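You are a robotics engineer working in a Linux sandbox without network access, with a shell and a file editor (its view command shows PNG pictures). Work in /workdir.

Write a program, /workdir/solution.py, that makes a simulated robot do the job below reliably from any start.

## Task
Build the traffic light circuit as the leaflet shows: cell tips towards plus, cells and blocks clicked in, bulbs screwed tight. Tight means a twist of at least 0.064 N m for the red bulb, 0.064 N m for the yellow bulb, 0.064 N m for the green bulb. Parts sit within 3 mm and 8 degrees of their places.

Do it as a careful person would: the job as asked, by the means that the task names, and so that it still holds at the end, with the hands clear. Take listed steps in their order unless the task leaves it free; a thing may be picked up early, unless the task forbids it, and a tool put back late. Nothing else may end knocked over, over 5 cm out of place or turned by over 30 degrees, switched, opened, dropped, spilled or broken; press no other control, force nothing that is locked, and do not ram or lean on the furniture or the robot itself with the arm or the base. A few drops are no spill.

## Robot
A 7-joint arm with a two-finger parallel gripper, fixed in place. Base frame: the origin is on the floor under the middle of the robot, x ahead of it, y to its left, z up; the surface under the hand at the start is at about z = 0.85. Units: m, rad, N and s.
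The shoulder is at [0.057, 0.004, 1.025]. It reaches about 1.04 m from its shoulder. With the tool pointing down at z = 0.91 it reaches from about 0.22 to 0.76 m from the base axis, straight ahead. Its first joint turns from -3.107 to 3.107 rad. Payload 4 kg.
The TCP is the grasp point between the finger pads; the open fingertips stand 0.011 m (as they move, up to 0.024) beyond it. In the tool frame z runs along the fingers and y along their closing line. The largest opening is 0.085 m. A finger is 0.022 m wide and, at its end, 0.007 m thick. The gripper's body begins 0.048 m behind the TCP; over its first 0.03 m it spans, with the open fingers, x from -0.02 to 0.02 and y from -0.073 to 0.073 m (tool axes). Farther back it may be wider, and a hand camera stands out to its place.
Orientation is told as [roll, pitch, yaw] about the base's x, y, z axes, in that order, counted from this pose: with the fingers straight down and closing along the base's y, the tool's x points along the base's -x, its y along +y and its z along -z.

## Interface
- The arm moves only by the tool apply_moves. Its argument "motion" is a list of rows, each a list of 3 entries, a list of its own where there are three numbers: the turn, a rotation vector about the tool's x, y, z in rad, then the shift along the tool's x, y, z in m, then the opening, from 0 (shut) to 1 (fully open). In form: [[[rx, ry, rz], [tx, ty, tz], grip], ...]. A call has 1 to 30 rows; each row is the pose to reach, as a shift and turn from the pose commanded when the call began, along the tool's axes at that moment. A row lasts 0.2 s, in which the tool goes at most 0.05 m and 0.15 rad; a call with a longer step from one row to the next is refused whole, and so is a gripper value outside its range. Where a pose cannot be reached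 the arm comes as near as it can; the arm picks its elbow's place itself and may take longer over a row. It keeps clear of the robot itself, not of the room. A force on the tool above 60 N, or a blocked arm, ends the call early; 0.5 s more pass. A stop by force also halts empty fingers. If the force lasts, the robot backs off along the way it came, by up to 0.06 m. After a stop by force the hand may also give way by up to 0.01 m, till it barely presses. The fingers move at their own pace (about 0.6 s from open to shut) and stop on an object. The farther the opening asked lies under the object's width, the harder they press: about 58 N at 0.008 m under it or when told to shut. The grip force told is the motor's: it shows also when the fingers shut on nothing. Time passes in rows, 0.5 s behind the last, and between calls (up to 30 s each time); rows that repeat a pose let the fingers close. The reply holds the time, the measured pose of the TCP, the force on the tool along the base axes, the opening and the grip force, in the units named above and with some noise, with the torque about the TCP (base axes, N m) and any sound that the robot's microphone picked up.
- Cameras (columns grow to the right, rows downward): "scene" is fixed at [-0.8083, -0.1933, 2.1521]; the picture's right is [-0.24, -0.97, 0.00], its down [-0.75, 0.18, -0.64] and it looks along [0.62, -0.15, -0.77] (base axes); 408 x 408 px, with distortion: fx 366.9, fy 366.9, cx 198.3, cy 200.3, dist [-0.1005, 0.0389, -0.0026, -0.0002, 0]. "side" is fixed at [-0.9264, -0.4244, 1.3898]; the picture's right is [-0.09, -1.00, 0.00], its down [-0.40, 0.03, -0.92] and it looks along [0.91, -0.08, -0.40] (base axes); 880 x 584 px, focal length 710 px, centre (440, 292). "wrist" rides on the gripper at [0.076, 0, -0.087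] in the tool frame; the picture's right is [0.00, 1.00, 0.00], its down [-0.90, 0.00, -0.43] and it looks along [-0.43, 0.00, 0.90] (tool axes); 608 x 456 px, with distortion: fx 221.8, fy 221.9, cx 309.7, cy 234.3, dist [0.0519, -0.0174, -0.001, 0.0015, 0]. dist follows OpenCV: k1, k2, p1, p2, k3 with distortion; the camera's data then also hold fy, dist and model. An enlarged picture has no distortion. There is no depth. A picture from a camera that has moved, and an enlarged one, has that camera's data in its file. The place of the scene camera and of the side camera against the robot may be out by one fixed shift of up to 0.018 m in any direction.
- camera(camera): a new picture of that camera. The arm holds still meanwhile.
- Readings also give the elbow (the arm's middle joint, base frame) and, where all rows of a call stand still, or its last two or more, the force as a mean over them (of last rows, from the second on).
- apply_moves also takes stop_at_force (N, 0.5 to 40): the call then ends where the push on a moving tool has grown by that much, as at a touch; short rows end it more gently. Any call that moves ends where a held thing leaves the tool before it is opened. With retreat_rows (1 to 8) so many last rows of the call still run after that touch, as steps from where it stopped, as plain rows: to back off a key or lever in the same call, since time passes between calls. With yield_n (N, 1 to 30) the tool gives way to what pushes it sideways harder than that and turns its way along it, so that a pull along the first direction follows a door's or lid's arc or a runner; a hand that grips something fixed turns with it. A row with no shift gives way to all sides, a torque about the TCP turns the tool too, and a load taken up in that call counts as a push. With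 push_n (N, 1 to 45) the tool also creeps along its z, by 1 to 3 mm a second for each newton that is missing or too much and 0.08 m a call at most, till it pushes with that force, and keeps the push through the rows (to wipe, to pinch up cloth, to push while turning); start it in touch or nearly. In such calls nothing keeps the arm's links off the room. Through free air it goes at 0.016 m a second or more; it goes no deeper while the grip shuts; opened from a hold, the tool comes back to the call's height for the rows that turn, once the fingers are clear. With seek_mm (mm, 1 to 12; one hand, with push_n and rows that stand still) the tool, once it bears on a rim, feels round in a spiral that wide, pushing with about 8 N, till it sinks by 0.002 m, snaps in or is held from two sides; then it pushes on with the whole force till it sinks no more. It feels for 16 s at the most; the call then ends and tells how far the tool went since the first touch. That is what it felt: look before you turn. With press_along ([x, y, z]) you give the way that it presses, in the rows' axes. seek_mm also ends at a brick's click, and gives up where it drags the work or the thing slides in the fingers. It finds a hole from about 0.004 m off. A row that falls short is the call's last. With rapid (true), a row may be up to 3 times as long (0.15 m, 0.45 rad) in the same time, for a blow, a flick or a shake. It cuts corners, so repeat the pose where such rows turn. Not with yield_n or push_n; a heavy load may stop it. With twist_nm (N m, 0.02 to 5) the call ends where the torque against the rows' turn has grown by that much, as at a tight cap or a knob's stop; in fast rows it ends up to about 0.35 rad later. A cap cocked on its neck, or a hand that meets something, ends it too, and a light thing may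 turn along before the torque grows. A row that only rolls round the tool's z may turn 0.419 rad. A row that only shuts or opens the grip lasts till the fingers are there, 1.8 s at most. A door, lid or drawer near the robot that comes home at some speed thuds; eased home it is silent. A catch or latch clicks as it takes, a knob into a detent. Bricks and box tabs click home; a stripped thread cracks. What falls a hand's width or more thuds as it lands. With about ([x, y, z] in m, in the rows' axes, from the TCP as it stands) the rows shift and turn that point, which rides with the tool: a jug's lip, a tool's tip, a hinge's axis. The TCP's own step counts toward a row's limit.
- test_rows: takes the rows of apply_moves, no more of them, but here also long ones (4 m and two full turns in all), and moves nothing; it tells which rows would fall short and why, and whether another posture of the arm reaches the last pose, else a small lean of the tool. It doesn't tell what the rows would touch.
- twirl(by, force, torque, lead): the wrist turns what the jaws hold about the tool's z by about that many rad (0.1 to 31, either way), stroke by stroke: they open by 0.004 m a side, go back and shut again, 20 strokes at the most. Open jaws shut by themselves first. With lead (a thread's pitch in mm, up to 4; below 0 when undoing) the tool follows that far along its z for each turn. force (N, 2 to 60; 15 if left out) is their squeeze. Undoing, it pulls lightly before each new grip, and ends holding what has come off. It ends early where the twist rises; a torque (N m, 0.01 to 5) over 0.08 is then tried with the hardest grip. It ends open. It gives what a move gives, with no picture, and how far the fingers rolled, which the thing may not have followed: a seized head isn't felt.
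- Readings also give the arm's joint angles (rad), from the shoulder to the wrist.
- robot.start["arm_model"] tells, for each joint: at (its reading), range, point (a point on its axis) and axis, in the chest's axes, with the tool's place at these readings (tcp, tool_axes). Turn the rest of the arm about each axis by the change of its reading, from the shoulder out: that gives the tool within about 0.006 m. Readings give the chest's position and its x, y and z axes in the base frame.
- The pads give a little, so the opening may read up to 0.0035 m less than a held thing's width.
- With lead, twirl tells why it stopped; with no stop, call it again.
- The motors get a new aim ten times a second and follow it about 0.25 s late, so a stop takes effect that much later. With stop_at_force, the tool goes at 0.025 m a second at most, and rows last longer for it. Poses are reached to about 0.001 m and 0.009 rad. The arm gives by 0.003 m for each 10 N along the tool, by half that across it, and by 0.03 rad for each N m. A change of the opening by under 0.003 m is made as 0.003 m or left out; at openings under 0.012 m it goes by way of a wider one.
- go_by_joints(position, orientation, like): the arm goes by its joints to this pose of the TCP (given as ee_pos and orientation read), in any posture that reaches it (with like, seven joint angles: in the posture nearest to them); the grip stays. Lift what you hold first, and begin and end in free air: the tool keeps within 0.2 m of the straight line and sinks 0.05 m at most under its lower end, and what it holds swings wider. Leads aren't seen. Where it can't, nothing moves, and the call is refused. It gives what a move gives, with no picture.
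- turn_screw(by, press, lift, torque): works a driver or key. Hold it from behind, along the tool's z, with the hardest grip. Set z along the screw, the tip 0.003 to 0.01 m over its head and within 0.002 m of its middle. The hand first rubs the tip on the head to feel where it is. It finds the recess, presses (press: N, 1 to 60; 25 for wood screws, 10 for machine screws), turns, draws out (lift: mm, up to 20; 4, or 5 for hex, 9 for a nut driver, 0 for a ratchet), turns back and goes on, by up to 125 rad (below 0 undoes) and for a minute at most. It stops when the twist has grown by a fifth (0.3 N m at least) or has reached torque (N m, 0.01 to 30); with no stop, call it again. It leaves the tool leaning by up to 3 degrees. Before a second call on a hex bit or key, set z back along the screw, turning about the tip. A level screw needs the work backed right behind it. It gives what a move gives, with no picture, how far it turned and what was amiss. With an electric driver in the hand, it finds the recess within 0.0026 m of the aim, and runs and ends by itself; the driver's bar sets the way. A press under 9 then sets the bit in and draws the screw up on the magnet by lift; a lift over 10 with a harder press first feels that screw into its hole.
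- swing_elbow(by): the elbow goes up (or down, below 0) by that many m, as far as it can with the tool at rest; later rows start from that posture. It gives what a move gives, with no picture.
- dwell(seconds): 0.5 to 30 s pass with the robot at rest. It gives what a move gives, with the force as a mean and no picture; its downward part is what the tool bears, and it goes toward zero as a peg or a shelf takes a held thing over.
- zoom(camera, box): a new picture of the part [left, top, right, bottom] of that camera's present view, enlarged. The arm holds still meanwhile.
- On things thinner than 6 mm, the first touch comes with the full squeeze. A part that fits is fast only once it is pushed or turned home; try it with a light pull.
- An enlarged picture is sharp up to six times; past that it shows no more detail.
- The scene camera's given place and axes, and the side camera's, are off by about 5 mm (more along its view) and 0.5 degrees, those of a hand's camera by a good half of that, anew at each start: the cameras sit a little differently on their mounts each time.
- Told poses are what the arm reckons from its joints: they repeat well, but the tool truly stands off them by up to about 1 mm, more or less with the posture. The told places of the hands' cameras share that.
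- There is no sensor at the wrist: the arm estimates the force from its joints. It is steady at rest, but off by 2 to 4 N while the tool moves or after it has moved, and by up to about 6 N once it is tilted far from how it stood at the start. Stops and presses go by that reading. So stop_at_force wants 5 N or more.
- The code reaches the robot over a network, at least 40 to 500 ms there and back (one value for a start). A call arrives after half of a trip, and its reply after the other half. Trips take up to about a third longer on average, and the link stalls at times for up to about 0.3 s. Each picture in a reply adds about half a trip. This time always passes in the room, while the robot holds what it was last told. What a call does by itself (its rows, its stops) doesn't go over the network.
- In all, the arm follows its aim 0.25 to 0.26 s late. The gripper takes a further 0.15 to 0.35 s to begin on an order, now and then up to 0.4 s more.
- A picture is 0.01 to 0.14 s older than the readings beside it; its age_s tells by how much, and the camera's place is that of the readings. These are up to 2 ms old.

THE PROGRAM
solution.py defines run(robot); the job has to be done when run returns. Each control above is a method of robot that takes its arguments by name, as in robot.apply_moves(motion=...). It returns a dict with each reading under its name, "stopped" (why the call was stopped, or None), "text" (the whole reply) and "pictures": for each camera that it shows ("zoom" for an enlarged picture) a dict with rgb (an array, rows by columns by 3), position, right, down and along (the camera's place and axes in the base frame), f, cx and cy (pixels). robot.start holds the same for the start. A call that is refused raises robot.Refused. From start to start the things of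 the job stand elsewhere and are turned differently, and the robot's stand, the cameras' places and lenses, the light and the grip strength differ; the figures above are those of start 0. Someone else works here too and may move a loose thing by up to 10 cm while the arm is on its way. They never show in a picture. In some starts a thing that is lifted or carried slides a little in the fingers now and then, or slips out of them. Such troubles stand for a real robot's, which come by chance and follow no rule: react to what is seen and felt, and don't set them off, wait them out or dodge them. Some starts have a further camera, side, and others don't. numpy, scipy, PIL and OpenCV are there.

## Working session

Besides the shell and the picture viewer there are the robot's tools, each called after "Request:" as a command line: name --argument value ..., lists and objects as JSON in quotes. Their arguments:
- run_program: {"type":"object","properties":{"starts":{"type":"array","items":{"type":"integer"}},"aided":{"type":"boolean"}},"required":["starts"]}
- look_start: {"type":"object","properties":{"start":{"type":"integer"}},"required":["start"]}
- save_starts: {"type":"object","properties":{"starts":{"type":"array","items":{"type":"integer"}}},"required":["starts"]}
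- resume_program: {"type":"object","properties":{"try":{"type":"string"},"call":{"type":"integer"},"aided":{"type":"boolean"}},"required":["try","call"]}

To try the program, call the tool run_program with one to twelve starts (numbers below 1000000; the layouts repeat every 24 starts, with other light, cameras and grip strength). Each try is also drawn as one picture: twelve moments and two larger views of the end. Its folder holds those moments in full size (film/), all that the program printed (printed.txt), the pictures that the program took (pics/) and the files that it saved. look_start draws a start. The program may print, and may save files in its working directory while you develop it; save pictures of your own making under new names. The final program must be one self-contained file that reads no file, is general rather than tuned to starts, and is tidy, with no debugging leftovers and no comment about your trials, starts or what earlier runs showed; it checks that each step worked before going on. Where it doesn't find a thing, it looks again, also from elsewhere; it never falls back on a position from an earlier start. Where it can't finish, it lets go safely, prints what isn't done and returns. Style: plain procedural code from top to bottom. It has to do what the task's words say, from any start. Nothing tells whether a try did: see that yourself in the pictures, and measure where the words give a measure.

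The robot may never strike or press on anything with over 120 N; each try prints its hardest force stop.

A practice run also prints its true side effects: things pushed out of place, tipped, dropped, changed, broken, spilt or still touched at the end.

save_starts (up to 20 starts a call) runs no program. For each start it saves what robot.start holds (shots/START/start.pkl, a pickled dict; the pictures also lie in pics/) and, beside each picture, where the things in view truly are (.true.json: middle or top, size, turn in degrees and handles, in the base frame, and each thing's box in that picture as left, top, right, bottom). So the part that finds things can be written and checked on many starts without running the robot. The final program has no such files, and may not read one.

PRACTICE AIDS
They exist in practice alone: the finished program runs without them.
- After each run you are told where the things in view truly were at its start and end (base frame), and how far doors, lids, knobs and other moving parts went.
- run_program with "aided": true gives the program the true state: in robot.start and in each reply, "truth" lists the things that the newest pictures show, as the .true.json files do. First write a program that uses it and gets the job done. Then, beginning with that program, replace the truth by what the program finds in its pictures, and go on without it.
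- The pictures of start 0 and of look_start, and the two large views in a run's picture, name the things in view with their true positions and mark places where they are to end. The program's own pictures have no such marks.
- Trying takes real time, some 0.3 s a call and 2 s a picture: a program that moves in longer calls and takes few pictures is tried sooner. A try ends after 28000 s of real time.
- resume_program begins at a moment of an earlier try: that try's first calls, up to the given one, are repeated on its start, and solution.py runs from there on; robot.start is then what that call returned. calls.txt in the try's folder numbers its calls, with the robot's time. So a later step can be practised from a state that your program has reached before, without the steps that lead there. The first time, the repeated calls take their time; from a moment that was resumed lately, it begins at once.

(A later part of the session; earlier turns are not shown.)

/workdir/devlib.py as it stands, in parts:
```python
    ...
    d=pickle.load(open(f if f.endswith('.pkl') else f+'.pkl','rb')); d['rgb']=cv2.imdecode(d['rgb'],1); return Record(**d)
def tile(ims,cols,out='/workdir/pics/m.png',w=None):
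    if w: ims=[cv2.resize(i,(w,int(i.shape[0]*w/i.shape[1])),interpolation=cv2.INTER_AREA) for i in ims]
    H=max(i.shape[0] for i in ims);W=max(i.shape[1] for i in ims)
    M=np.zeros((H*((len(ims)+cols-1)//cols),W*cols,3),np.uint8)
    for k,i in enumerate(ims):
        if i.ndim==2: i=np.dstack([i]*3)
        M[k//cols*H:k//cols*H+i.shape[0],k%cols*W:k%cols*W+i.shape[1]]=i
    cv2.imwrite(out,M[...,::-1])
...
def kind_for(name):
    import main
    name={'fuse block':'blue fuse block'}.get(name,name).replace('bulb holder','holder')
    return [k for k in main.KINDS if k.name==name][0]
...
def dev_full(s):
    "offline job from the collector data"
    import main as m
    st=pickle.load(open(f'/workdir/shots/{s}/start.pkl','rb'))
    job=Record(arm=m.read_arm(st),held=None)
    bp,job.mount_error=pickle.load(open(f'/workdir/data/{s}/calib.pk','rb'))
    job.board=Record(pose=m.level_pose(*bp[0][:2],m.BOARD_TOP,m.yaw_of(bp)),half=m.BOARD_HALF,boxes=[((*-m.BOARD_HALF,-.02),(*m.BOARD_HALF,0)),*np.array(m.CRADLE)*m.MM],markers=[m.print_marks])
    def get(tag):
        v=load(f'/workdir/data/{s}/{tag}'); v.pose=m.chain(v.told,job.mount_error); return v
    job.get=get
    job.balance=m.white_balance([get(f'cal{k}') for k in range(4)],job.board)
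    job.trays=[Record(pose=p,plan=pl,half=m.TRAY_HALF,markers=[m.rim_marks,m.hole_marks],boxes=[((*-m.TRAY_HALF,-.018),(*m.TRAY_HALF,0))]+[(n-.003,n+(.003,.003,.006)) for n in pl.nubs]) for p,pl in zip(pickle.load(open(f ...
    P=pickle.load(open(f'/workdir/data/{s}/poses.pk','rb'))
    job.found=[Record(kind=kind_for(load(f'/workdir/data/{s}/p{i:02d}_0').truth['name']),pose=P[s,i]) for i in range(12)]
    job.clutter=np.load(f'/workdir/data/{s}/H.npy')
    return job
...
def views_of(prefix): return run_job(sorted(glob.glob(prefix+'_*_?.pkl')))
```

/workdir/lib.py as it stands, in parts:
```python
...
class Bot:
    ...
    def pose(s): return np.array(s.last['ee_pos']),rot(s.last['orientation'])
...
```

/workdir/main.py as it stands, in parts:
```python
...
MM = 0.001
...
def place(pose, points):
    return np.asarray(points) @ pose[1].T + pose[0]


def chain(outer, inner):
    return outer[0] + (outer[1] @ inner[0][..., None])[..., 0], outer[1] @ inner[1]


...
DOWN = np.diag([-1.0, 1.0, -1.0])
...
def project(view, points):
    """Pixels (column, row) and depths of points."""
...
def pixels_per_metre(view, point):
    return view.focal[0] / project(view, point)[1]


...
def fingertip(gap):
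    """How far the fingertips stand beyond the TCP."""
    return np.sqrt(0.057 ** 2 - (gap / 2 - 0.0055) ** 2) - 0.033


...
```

```bash
cd /workdir; grep -v -E "refit|  hand|look_for.*True|reached|  spot|took|  grip" runs/021_start0/log.txt | cut -c1-150 | head -90; tail -1 runs/021_start0/log.txt
```

```text
  10.3   UNWIND from [-2.44, -0.55, -1.62, 1.42, -0.55, 1.67, -2.39] to [-0.14, -0.26, 0.0, 1.62, -0.0, 1.35, 0.0]
  46.7 calibrate 0.92 score 0.23 [305.5, -323.5, 871.0] [0.0, -0.4, 0.1] [ 0.02 -0.01 -0.08]
  99.8 survey [[90.1, -502.6], [508.8, -98.7]] missing []
 167.5   touch left 4.2 [0.0, -1.0, 5.0]  
 171.2   pressed True sank 5.4 max 12 now 0
 185.1 inspect round cell in fast [0.7, 0.7, 0.6] 1deg sh0.77 c0.89 d006
 223.8   touch left 4.7 [0.0, -1.0, -5.0] STOP 
 228.3   pressed True sank 4.7 max 10 now -4
 240.9 inspect round cell in fast [-0.6, -0.6, 0.4] 0deg sh0.88 c0.92 d012
 274.8   touch left 0.3 [1.0, 1.0, 0.0]  
 280.3   pressed True sank 1.2 max 28 now -3
 292.3 inspect blue fuse block in fast [0.1, 0.1, -0.1] 0deg sh0.71 c0.88 d018
 325.6   touch left 5.1 [1.0, 0.0, 0.0] STOP 
 331.0   pressed True sank 5.7 max 18 now -1
 342.2 inspect red holder in fast [0.2, -0.3, -0.4] 0deg sh0.79 c0.94 d024
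 380.4   touch left -0.4 [1.0, 1.0, 3.0]  
yellow holder: it has slid in the fingers
yellow holder: there is no room to put it down as it sits in the hand
yellow holder: there is no room to put it down as it sits in the hand
yellow holder: there is no room to put it down as it sits in the hand
 482.8   touch left 14.0 [-2.0, 2.0, -3.0] STOP 
 488.5   SOUGHT left 3.1 [0.7, -1.7, -10.9] stopped in row 2: it sank and bears again, or is held from t 
 516.3   touch left -0.1 [-1.0, 0.0, -2.0]  
 535.1   touch left 9.6 [-1.0, 1.0, 2.0] STOP 
 552.3   SOUGHT left 5.1 [0.3, 0.3, -4.5]  
 558.0   pressed True sank 5.7 max 27 now -4
 569.8 inspect yellow holder in fast [0.2, -0.2, -0.3] 0deg sh0.77 c0.91 d048
 612.4   touch left 5.0 [0.0, 1.0, 0.0] STOP 
 617.7   pressed True sank 5.4 max 19 now 0
 628.2 inspect green holder in fast [0.4, -0.1, -0.4] 0deg sh0.79 c0.87 d054
red bulb: it has slid in the fingers
 666.1   touch left 0.0 [0.0, -1.0, 1.0]  
 676.2 inspect red bulb NOT IN  [0.0, 0.0, 0.0] 0deg sh0.09 c0.15 d062
 683.5 look_for red bulb False red holder sh0.62 v517 tilt1 r0.41 [0.5, -0.4, -41.4]  d063
red bulb: it is not where it was looked for
 737.0 survey [[89.1, -502.8], [508.3, -99.2]] missing []
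red bulb: there is no room for the hand to take it
red bulb: there is no room for the hand to take it
red bulb: there is no room for the hand to take it
red bulb: there is no room for the hand to take it
red bulb: there is no room for the hand to take it
red bulb: there is no room for the hand to take it
red bulb: there is no room for the hand to take it
red bulb: there is no room for the hand to take it
yellow bulb: it has slid in the fingers
 885.0   touch left 1.0 [0.0, -1.0, 3.0]  
 895.4 inspect yellow bulb in  [0.0, 0.0, 0.0] 0deg sh0.53 c0.92 d080
 903.6   touch left -0.2 [-1.0, -1.0, -1.0]  
 961.6   twirl 12.147 the twist at the wrist rose to the torque asked for 936.7
 967.7   twist 0.16
 981.0 inspect yellow bulb in fast [0.0, 0.0, 0.0] 0deg sh0.59 c0.94 d081
green bulb: it has slid in the fingers
1026.2   touch left 8.5 [0.0, -1.0, -0.0] STOP 
1043.8   SOUGHT left 1.7 [-2.6, -2.4, -9.8]  
1059.7     SHORT n: row 7 (row 7: joint 6 at its end (1 is at the shoulder); short by 0.02 m and 0.105 r [-0.8, 0.4, 0.2, 0.9, -0.0, 2.1, 0.0]
1060.8     SHORT n: row 2 (row 2: joint 6 at its end (1 is at the shoulder); short by 0.018 m and 0.105  [-0.8, 0.4, 0.2, 0.9, -0.0, 2.1, 0.0]
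1064.7   UNWIND from [-0.81, 0.36, 0.18, 0.87, -0.0, 2.05, 0.03] to [-0.89, -0.26, 0.04, 1.61, 0.02, 1.36, -0.02]
1066.7     SHORT n: row 6 (row 6: joint 6 at its end (1 is at the shoulder); short by 0.006 m and 0.035  [-0.9, 0.4, 0.0, 0.8, 0.0, 2.1, 0.0]
1067.8     SHORT n: row 2 (row 2: joint 6 at its end (1 is at the shoulder); short by 0.013 m and 0.105  [-0.9, 0.4, 0.0, 0.9, 0.0, 2.0, 0.0]
green bulb: the arm did not get there: out of reach
1069.7     SHORT n: row 6 (row 6: the arm would meet the robot's body; short by 0.01 m and 0.035 rad) [-1.1, -0.3, 0.1, 1.6, 0.0, 1.5, -0.0]
1074.4     SHORT n: row 7 (row 7: joint 6 at its end (1 is at the shoulder); short by 0.014 m and 0.052  [-0.9, 0.4, -0.0, 0.9, 0.0, 2.1, -0.0]
1075.4     SHORT n: row 2 (row 2: joint 6 at its end (1 is at the shoulder); short by 0.012 m and 0.052  [-0.9, 0.4, 0.1, 0.9, -0.0, 2.1, 0.0]
1079.2   UNWIND from [-0.88, 0.36, 0.08, 0.87, -0.03, 2.05, 0.03] to [-0.88, -0.26, 0.02, 1.61, 0.01, 1.35, -0.0]
1081.0     SHORT n: row 6 (row 6: joint 6 at its end (1 is at the shoulder); short by 0.007 m and 0.052  [-0.9, 0.4, 0.1, 0.9, -0.0, 2.0, 0.0]
1082.1     SHORT n: row 2 (row 2: joint 6 at its end (1 is at the shoulder); short by 0.006 m and 0.052  [-0.9, 0.4, 0.0, 0.9, -0.0, 2.0, 0.0]
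green bulb: the arm did not get there: out of reach
1084.0     SHORT n: row 6 (row 6: the arm would meet the robot's body; short by 0.01 m and 0.052 rad) [-0.9, -0.3, -0.0, 1.6, -0.0, 1.4, 0.0]
1096.2 inspect green bulb in  [0.0, 0.0, 0.0] 0deg sh0.64 c0.81 d090
1104.7   touch left 0.3 [-1.0, -1.0, -0.0]  
1162.9   twirl 12.147 the twist at the wrist rose to the torque asked for 937.5
1169.2   twist 0.08
1175.8   twist 0.20
1193.5 inspect green bulb in fast [0.0, 0.0, 0.0] 0deg sh0.64 c0.88 d091
1222.2   touch left 0.8 [-1.0, -0.0, 1.0]  
1227.7   pressed True sank 2.1 max 32 now 1
1237.2 inspect red button block in fast [-0.4, 0.2, -0.6] 1deg sh0.79 c0.95 d097
1285.0   touch left -0.6 [-1.0, -2.0, -0.0]  
1330.9   touch left 0.9 [0.0, -3.0, -1.0]  
1368.3   touch left -0.1 [-1.0, -1.0, -0.0]  
1373.9   pressed True sank 1.1 max 32 now -0
1383.8 inspect yellow button block in fast [-0.0, 0.0, -0.3] 1deg sh0.90 c0.97 d113
1419.7   touch left -0.2 [-1.0, -2.0, -1.0]  
1468.9   touch left 0.3 [-3.0, -2.0, -3.0]  
green button block: the circuit board is not where it was
1558.7 survey [[88.9, -502.4], [506.6, -100.4]] missing ['green button block']
green button block: the circuit board is not where it was
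1639.2 survey [[88.9, -502.7], [506.7, -100.3]] missing ['green button block']
green button block: the circuit board is not where it was
1717.9 survey [[89.1, -502.7], [506.7, -100.3]] missing ['green button block']
3207.9 cpu 592 wall 3732
```

```bash
cd /workdir; sed -n '/^ 34[3-9]/,/^ 483/p' runs/021_start0/log.txt | head -0; awk '($1>343 && $1<484) || ($1>629 && $1<677) || ($1>985 && $1<1030)' runs/021_start0/log.txt | grep -v -E "^[a-z]" | cut -c1-130; cat > show.py <<'E'
import sys,glob,cv2,devlib,os
run=sys.argv[1]; ims=[]; cols=int(sys.argv[2]); w=int(sys.argv[3])
for d in sys.argv[4:]:
    d,_,k=d.partition(':'); im=cv2.imread(glob.glob(f'runs/{run}*/d{int(d):03d}_*.jpg')[0])[...,::-1]
    for i in range(im.shape[1]//608):
        if k=='' or str(i) in k: ims.append(cv2.putText(im[:,608*i:608*i+608].copy(),d,(5,30),0,1,(255,255,255),2))
if os.path.exists('pics/m.png'): os.remove('pics/m.png')
devlib.tile(ims,cols,w=w)
E
python3 show.py 021 4 400 32 33 34 35 57 58 59 60 61 62:0 84 85
```

```text
 351.9 look_for yellow holder True  sh0.83 v916 tilt126 r0.67 [-0.2, -0.3, -0.7] err[0, 1, 0] tt126 d025
 351.9   grip 5.6 w24 -6/0 m4 > lay
 363.6   reached sh1.00 [0.7, -0.8, 0.4]  d026
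 366.3   took gap 24.0 58N  q3 -0.30
 366.3   hand sh0.94 [-1.2, 1.5, -0.7] [0.1, -0.1, 0.0] err[1, 1, 0] tt126 d027
 366.3   spot lay +30/0
 375.0   hand sh0.93 [-0.0, -0.1, 0.2] [0.0, -0.1, -0.1] err[-1, 0, 0] tt90 d028
 375.0     refit tray 72/100 [0.3, 0.4] -0.12
 376.7   hand sh0.90 [-0.0, -0.0, 0.1] [0.0, -0.1, -0.0] err[-1, 1, 0] tt90 d029
 376.7     refit tray 46/62 [0.6, -0.5] -0.39
 380.4   touch left -0.4 [1.0, 1.0, 3.0]  
 394.8 look_for yellow holder True  sh0.82 v843 tilt90 r0.51 [-0.1, 0.3, 0.9] err[0, 0, 1] tt90 d030
 394.8   grip 2.7 w24 +53/0 m5 > stand
 402.2     refit tray 215/263 [-0.6, -0.1] 0.56
 414.2   reached sh0.80 [0.3, -1.0, -0.3]  d031
 417.9   took gap 24.0 58N  q3 -0.40
 417.9   hand sh0.91 [-0.2, 0.9, 1.3] [-0.1, 4.0, -0.0] err[2, 2, 0] tt90 d032
 417.9   spot stand -42/0
 423.9   hand sh0.85 [-1.1, -0.0, -0.1] [-0.1, -4.2, 0.0] err[1, 0, 0] tt4 d033
 423.9     refit tray 97/112 [0.5, 0.3] 0.07
 425.7   hand sh0.74 [-1.1, -0.0, -2.0] [-0.0, -8.8, 0.1] err[0, 1, 1] tt0 d034
 425.7   hand sh0.74 [0.0, 0.0, 0.0] [0.0, 0.2, -0.0] err[0, 1, 1] tt1 d035
 425.7   hand sh0.75 [0.0, -0.0, 0.0] [-0.0, 0.1, -0.0] err[0, 1, 1] tt0 d036
 425.7   hand sh0.73 [0.0, 0.0, -0.0] [0.0, 0.1, -0.0] err[0, 1, 1] tt0 d037
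 452.1 look_for yellow holder True  sh0.76 v800 tilt90 r0.51 [0.9, 2.3, 0.6] err[0, 1, 0] tt90 d038
 452.1   grip 2.7 w24 +52/0 m5 > stand
 459.3     refit tray 208/284 [-0.4, -0.2] -0.08
 468.8   reached sh0.81 [1.0, -1.0, 0.1]  d039
 471.7   took gap 24.0 57N  q3 0.09
 471.7   hand sh0.78 [-0.1, 1.3, 0.1] [0.0, 0.2, 0.0] err[1, 1, 0] tt90 d040
 471.7   spot stand -38/0
 477.7   hand sh0.88 [-0.1, -0.0, 0.1] [-0.0, 0.2, -0.0] err[0, 1, -1] tt0 d041
 477.7     refit tray 95/108 [0.5, 0.5] 0.16
 479.5   hand sh0.75 [-0.8, 0.0, -1.2] [-0.0, -5.7, 0.0] err[1, 0, 0] tt0 d042
 479.5     refit tray 87/100 [-0.6, -0.2] -0.11
 482.8   touch left 14.0 [-2.0, 2.0, -3.0] STOP 
 637.6 look_for red bulb True  sh0.54 v277 tilt4 r0.55 [-1.4, 0.7, 1.5] err[0, 1, 0] tt0 d055
 637.6   grip 0.0 w27 +0/0 m5 > fit
 651.3   reached sh0.73 [1.0, -2.3, -0.4]  d056
 654.0   took gap 26.9 16N  q3 -0.07
 654.0   hand sh0.48 [-11.0, 1.8, 10.8] [0.1, 13.8, -0.0] err[-6, -6, -11] tt1 d057
 654.0   spot fit -14/0
 658.9   hand sh0.45 [-1.7, -0.0, 4.4] [0.1, -2.3, -0.0] err[-10, 10, -13] tt13 d058
 658.9   hand sh0.42 [0.0, 0.0, 0.0] [0.0, -0.0, -0.0] err[-10, 11, -12] tt13 d059
 658.9   spot fit -12/0
 661.2   hand sh0.36 [0.0, -0.0, 0.0] [0.0, -0.0, 0.0] err[-9, 10, -13] tt12 d060
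 661.2     refit circu 127/264 [0.5, -0.5] 0.09
 662.8   hand sh0.41 [0.2, 0.1, -0.1] [0.0, 0.1, -0.0] err[-9, 10, -13] tt11 d061
 662.8     refit circu 88/205 [-0.1, 0.2] -0.03
 666.1   touch left 0.0 [0.0, -1.0, 1.0]  
 676.2     refit circu 586/988 [0.2, -0.0] -0.11
 676.2 inspect red bulb NOT IN  [0.0, 0.0, 0.0] 0deg sh0.09 c0.15 d062
 992.1 look_for green bulb True  sh0.53 v283 tilt18 r0.60 [0.2, -1.2, 0.8] err[-1, 0, -1] tt0 d082
 992.1   grip 0.0 w27 -0/0 m5 > fit
1003.1   reached sh0.62 [0.8, -0.5, 0.5]  d083
1005.8   took gap 26.9 17N  q3 0.37
1005.8   hand sh0.93 [3.1, 0.7, -3.9] [-0.0, -9.6, 0.0] err[0, 0, 4] tt0 d084
1005.8   spot fit +10/0
1009.5   hand sh0.81 [0.1, 0.1, -0.1] [-0.0, 0.1, 0.0] err[1, -1, 4] tt9 d085
1009.5     refit circu 94/196 [-0.2, -0.5] 0.03
1011.1   hand sh0.92 [-1.0, -0.0, 1.6] [-0.0, 10.4, 0.0] err[0, -1, 2] tt10 d086
1011.1   hand sh0.94 [-0.0, -0.0, 0.0] [-0.0, -0.0, -0.0] err[1, -1, 2] tt10 d087
1011.1   spot fit -1/0
1021.3   hand sh0.90 [-0.2, -0.0, 0.3] [-0.0, -0.2, 0.0] err[-2, 1, 1] tt1 d088
1021.3     refit circu 186/290 [0.2, 0.5] 0.05
1022.9   hand sh0.77 [-0.0, 0.0, 0.4] [-0.0, -0.1, -0.0] err[-2, 1, 2] tt1 d089
1022.9     refit circu 163/247 [-0.1, 0.1] -0.01
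1026.2   touch left 8.5 [0.0, -1.0, -0.0] STOP 
```

View /workdir/pics/m.png

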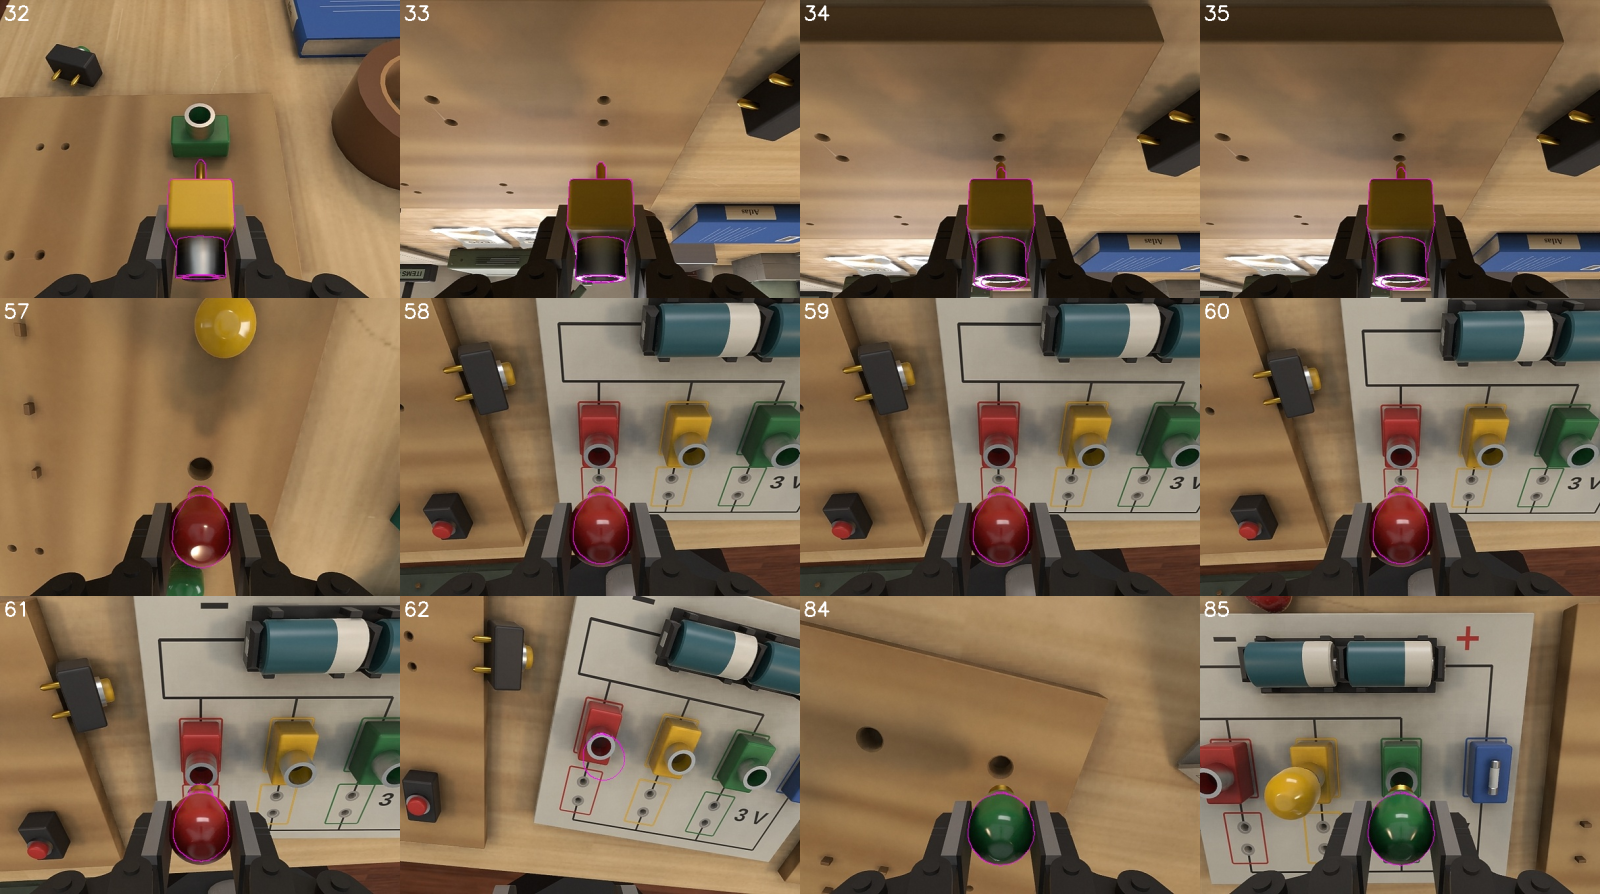

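```bash
cd /workdir
rm -f pics/m.png; cat > t1.py <<'E'
import numpy as np,main as m,devlib,cv2
from main import *
ims=[]
def cut(job,v,k,p,r=90):
    c=m.project(v,p[0])[0]; s=3; w=int(26*MM*m.pixels_per_metre(v,p[0]))
    u=Record(**vars(v)); M=np.array([[200/w,0,200-200/w*c[0]],[0,200/w,200-200/w*c[1]]]); im=cv2.warpAffine(v.rgb,M,(400,400),flags=cv2.INTER_CUBIC)
    for pc in k.pieces:
        q=(m.project(v,m.place(p,pc.points))[0]-c)*200/w+200; cv2.polylines(im,[cv2.convexHull(np.rint(q).astype(np.int32))],True,(255,0,255),1)
    return im
for s in devlib.STARTS:
    job=devlib.dev_full(s)
    for i,f in enumerate(job.found):
        if f.kind.family=='bulb' and f.pose[1][2,2]<.6 and len(ims)<4 and s in(3,5,7,11): ims.append(cut(job,job.get(f'p{i:02d}_0'),f.kind,f.pose))
for d,d0 in (('d057','d055'),('d084','d082')):
    job,(v,)=devlib.views_of('runs/021_start0/'+d); k=devlib.kind_for(v.kind); p0=devlib.views_of('runs/021_start0/'+d0)[1][0].fit
    h=np.array([0,0,m.fingertip(.0266)-.006]),m.DOWN.T@np.eye(3)
    ims.append(cut(job,v,k,m.chain(v.tool,h)))
    job,(v,)=devlib.views_of('runs/021_start0/d%03d'%(int(d[1:])+3)); ims.append(cut(job,v,k,m.chain(v.tool,h)))
devlib.tile(ims,4)
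E
python3 t1.py
```

```text
(no output)
```

View /workdir/pics/m.png

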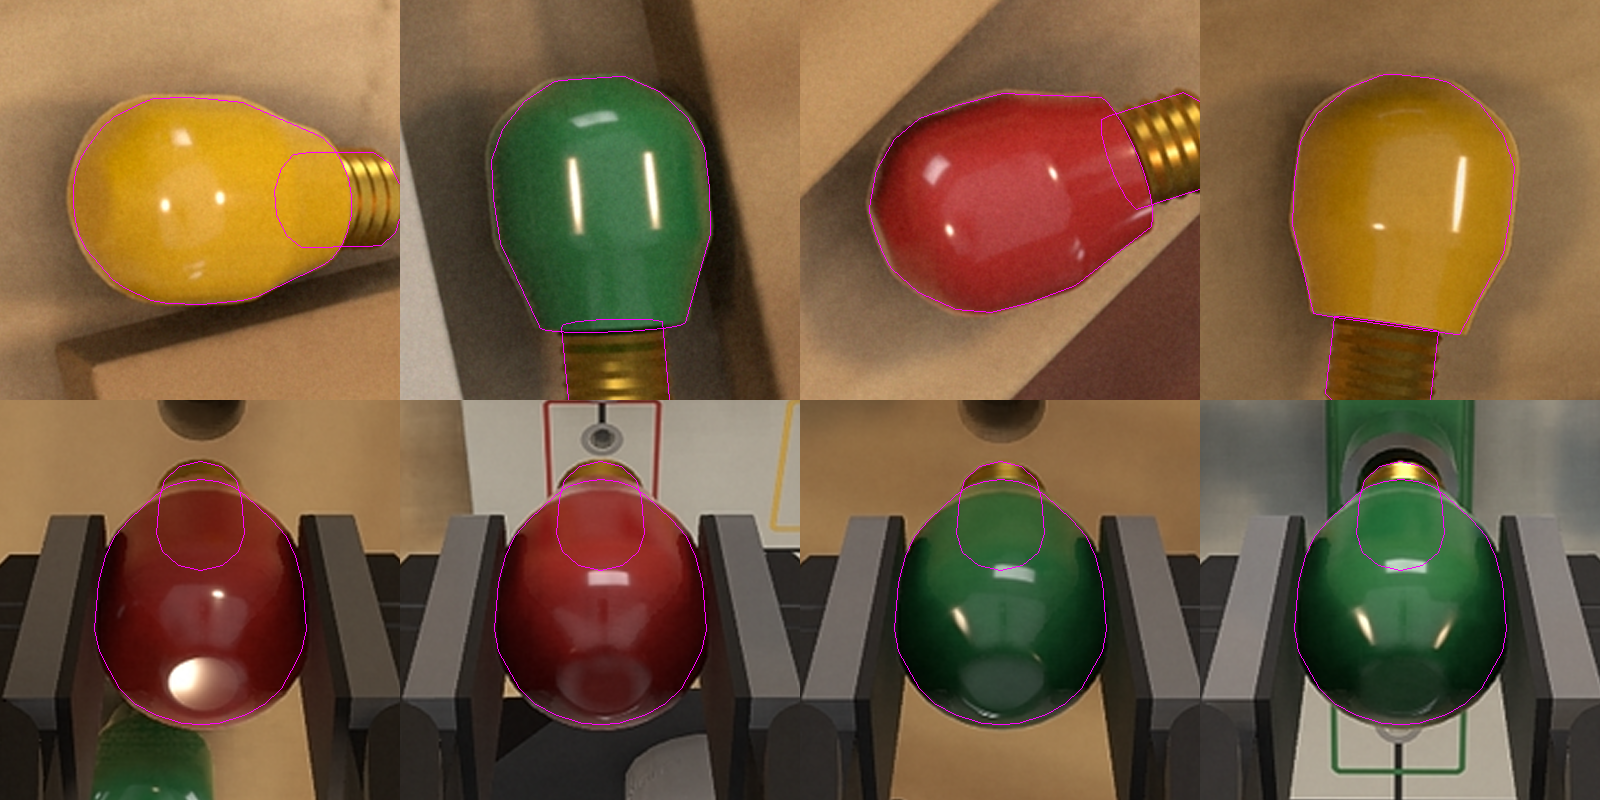

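```bash
cd /workdir; awk '($1>1190 && $1<1720)' runs/021_start0/log.txt | grep -E "refit circ|spot fit" | cut -c1-100|tail -12; grep -m3 -A3 "737.0 survey" runs/021_start0/log.txt | cut -c1-150; awk '($1>1469 && $1<1560)' runs/021_start0/log.txt | grep hand | head -3; python3 show.py 021 4 400 110 128 129 64:01 
```

```text
1237.2     refit circu 400/868 [-0.5, 0.4] -0.30
1359.0   spot fit -0/0
1363.1     refit circu 81/222 [-0.1, -0.1] 0.23
1364.8     refit circu 60/201 [0.3, -0.5] -0.15
1383.8     refit circu 454/1105 [-0.3, 0.7] 0.05
1497.6   spot fit +0/0
1502.8     refit circu 65/216 [-0.3, -0.2] -0.02
1558.7   spot fit +0/0
1583.7     refit circu 68/218 [0.1, -0.3] 0.01
1639.2   spot fit +0/0
1663.0     refit circu 64/217 [-0.1, -0.3] 0.04
1717.9   spot fit +0/0
 737.0 survey [[89.1, -502.8], [508.3, -99.2]] missing []
 779.0 look_for red bulb True  sh0.60 v514 tilt74 r0.52 [0.1, -0.5, 1.0] err[0, 1, 0] tt74 d064
red bulb: there is no room for the hand to take it
 790.9 look_for red bulb True  sh0.70 v499 tilt74 r0.52 [-0.0, -0.1, 0.4] err[0, 1, 1] tt74 d065
1497.6   hand sh0.88 [0.3, 0.9, 1.3] [0.0, 0.1, -0.0] err[0, 1, 0] tt0 d126
1502.8   hand sh0.88 [-0.3, -0.0, 0.5] [0.0, -0.0, -0.0] err[-1, 1, -1] tt0 d127
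1504.4   hand sh0.86 [-0.1, 0.0, 0.2] [0.0, 0.0, -0.0] err[-1, 1, -2] tt0 d128
```

```bash
cd /workdir; python3 show.py 021 3 500 127 128 112 64; ls runs/021_start0/*.jpg | grep map | head -3
```

```text
runs/021_start0/map1.jpg
runs/021_start0/map10.jpg
runs/021_start0/map11.jpg
```

View /workdir/pics/m.png

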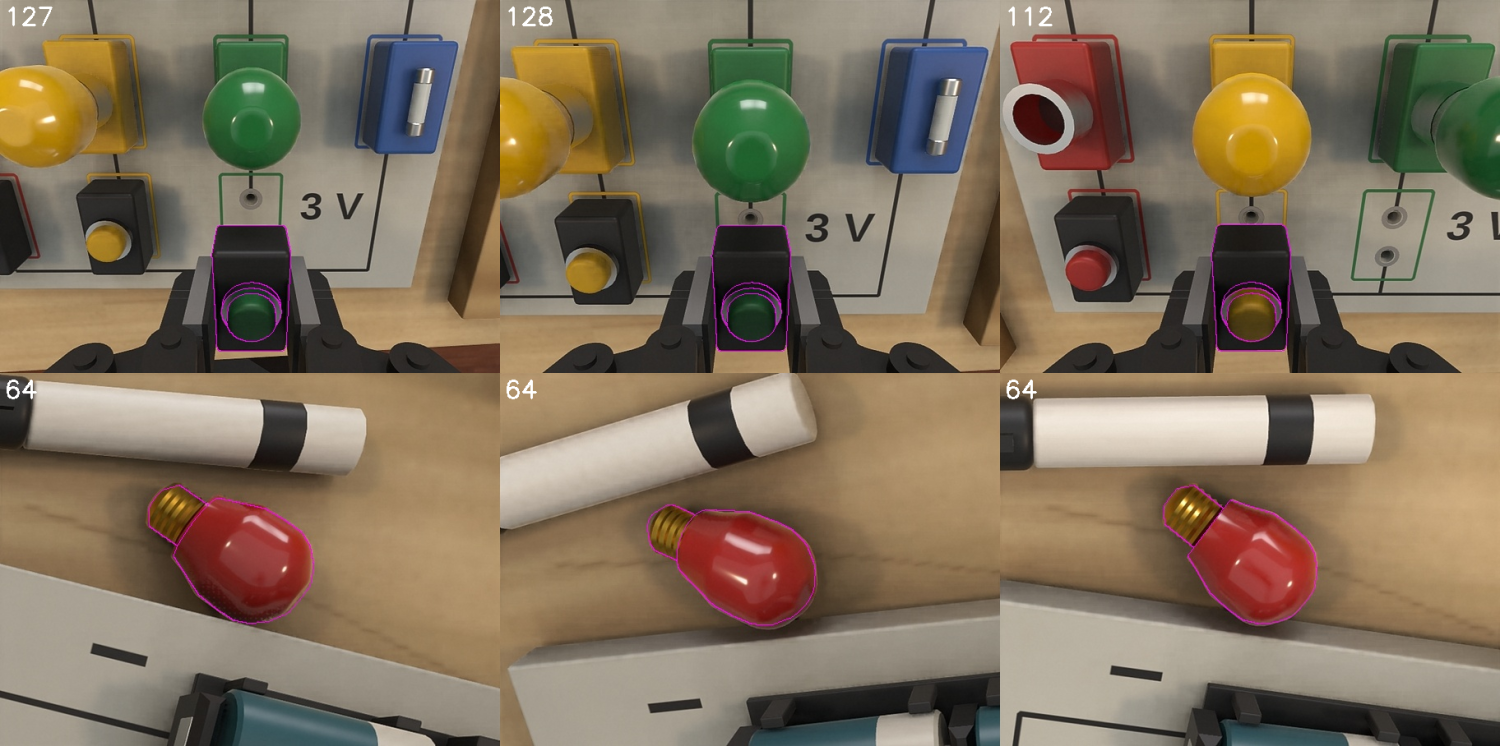

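View /workdir/runs/021_start0/map2.jpg

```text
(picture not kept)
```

```bash
cd /workdir; awk '{c[$4]++} END{for(k in c) print k,c[k]}' runs/021_start0/calls.txt; awk '$2<1505{c[$4]++} END{for(k in c) print k,c[k]}' runs/021_start0/calls.txt; python3 - <<'E'
import os,glob
fs=sorted(glob.glob('/workdir/runs/021_start0/d*.jpg')); t0=os.path.getmtime(fs[0])
print([(os.path.basename(f)[:4],round(os.path.getmtime(f)-t0)) for f in fs[0:130:6]])
print(round(os.path.getmtime('/workdir/runs/021_start0/map1.jpg')-t0))
E
sed -n 1,80p src/45_trays.py; nproc; uptime
```

```text
camera 345
zoom 673
twirl 2
apply_moves 1092
go_by_joints 10
dwell 6
swing_elbow 54
camera 41
zoom 265
twirl 2
apply_moves 559
go_by_joints 3
dwell 6
swing_elbow 23
[('d001', 0), ('d007', 51), ('d013', 108), ('d019', 159), ('d025', 207), ('d031', 259), ('d037', 282), ('d043', 360), ('d049', 453), ('d055', 511), ('d061', 535), ('d067', 702), ('d073', 760), ('d079', 776), ('d085', 908), ('d091', 1107), ('d097', 1150), ('d103', 1206), ('d109', 1256), ('d115', 1307), ('d121', 1353), ('d127', 1397)]
-29
# ---------------------------------------------------------------- trays

TRAY_RIM = outline(0, 0, *TRAY_HALF / MM)
PLUG_TRAY = Record(blocks=grid([-80, 0, 80], [-55, 55], [0]) * MM, bulbs=[], nubs=[], turns=180)
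BULB_TRAY = Record(blocks=grid([80], [-55], [0]) * MM, bulbs=grid([-80, 0, 80], [60], [0]) * MM,
                   nubs=grid([-105, -65, -25, 15], [-70, -40], [0]) * MM, turns=360)


def holes_of(plan):
    """Middles and radii of a tray's holes."""
    pins = [spot + Y * side * 9.5 * MM for spot in plan.blocks for side in (-1, 1)]
    return [*pins, *plan.bulbs], [3 * MM] * len(pins) + [7.5 * MM] * len(plan.bulbs)


def rim_marks(view, tray, pose, reach):
    """Where the tray's upper edges are seen."""
    points, across = dots_along(TRAY_RIM, 5 * MM)
    step = 0.4 * MM
    offsets = np.arange(-round(reach / step) - 1, round(reach / step) + 2) * step
    rgb = from_above(view, place(pose, points[:, None] + across[:, None] * offsets[:, None]))
    rgb = np.log(ndimage.gaussian_filter1d(rgb, 1.5, axis=1) + 25)
    found, strength = peaks(np.nan_to_num(length(rgb[:, 2:] - rgb[:, :-2])))
    shown = np.isfinite(rgb).all((1, 2))
    good = shown & (strength > 0.025)
    return flat_marks(view, pose, points[good], across[good], found[good] * step, shown.sum())


def covers(pose, half, points):
    return (np.abs((points - pose[0]) @ pose[1][:, :2]) < half).all(-1)


def spot_trays(job, views):
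    """The two trays, found by their rims, their wood and their holes, or None."""
    step, origin = 2.5 * MM, job.board.pose[0] * [1, 1, 0] + Z * TRAY_TOP
    points = plane_points((origin, np.eye(3)), (0.55, 0.55), step)
    tones = [np.log(from_above(view, points, cv2.GaussianBlur(view.rgb, (0, 0), 0.8)) + 25) for view in views]
    edges = middle_of([length(length(np.stack(np.gradient(tone, axis=(0, 1)), -1))) for tone in tones])
    edges = ramp(np.nan_to_num(edges), 0.03, 0.12)
    wood = np.nan_to_num(middle_of([from_above(view, points, colour_map(job, view, "wood")) for view in views]), nan=0.7)
    dips = np.nan_to_num(middle_of([cv2.GaussianBlur(tone[..., 0], (0, 0), 3) - tone[..., 0] for tone in tones]))
    spots = np.maximum(ramp(dips, 0.04, 0.16), 0.7 - 0.7 * wood)
    wood[covers(job.board.pose, BOARD_HALF, points)] = -5
    cells = plane_points(ORIGIN, (0.18, 0.18), step)
    face = (np.abs(cells[..., :2]) < TRAY_HALF).all(-1).astype(np.float32)
    rim = length(np.stack(np.gradient(face), -1))
    trays = []
    for plan in (BULB_TRAY, PLUG_TRAY):
        holes = sum(length(cells - spot) < 2 * MM for spot in [*holes_of(plan)[0], *plan.nubs]).astype(np.float32)
        pairs = [(edges, rim / rim.sum()), (wood, 2 * face / face.sum()), (spots, holes / holes.sum())]
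        score, cell, yaw = best_match(pairs, np.arange(0, plan.turns, 2) * DEG)
        if score < 2.3:
            return None
        boxes = [((*-TRAY_HALF, -0.018), (*TRAY_HALF, 0))] + [(nub - 3 * MM, nub + (3 * MM, 3 * MM, 6 * MM)) for nub in plan.nubs]
        tray = Record(pose=level_pose(*(origin[:2] + cell * step), TRAY_TOP, yaw), half=TRAY_HALF, boxes=boxes,
                      markers=[rim_marks, hole_marks], name="tray", plan=plan)
        tray.pose = fit_flat(tray, views, (4 * MM, 3 * MM, 2 * MM))[0]
        trays.append(tray)
        wood[covers(tray.pose, TRAY_HALF, points)] = -5
    return trays


def hole_marks(view, tray, pose, reach):
    """Where the tray's open holes are seen; each counts as many marks."""
    points, across, found, step = [], [], [], 0.25 * MM
    for middle, radius in zip(*holes_of(tray.plan)):
        cells = plane_points(ORIGIN, (radius + 2.5 * MM,) * 2, step)
        disc = np.where(length(cells) < radius, 0, 1).astype(np.float32)
        patch = from_above(view, plane_points((place(pose, middle), pose[1]), (radius + 2.5 * MM + reach,) * 2, step))[..., 0]
        if np.isfinite(patch).all():
            _, score, _, cell = cv2.minMaxLoc(cv2.matchTemplate(np.minimum(patch, 0.8 * np.median(patch)), disc, cv2.TM_CCOEFF_NORMED))
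            if score > 0.75:
                points += [middle, middle] * 10
                across += [X, Y] * 10
                found += list((np.array(cell) - (len(patch) - len(disc)) / 2) * step) * 10
    return flat_marks(view, pose, np.reshape(points, (-1, 3)), np.reshape(across, (-1, 3)), np.array(found), len(found))


2
 11:56:01 up  4:31,  0 users,  load average: 0.02, 0.13, 0.16
```

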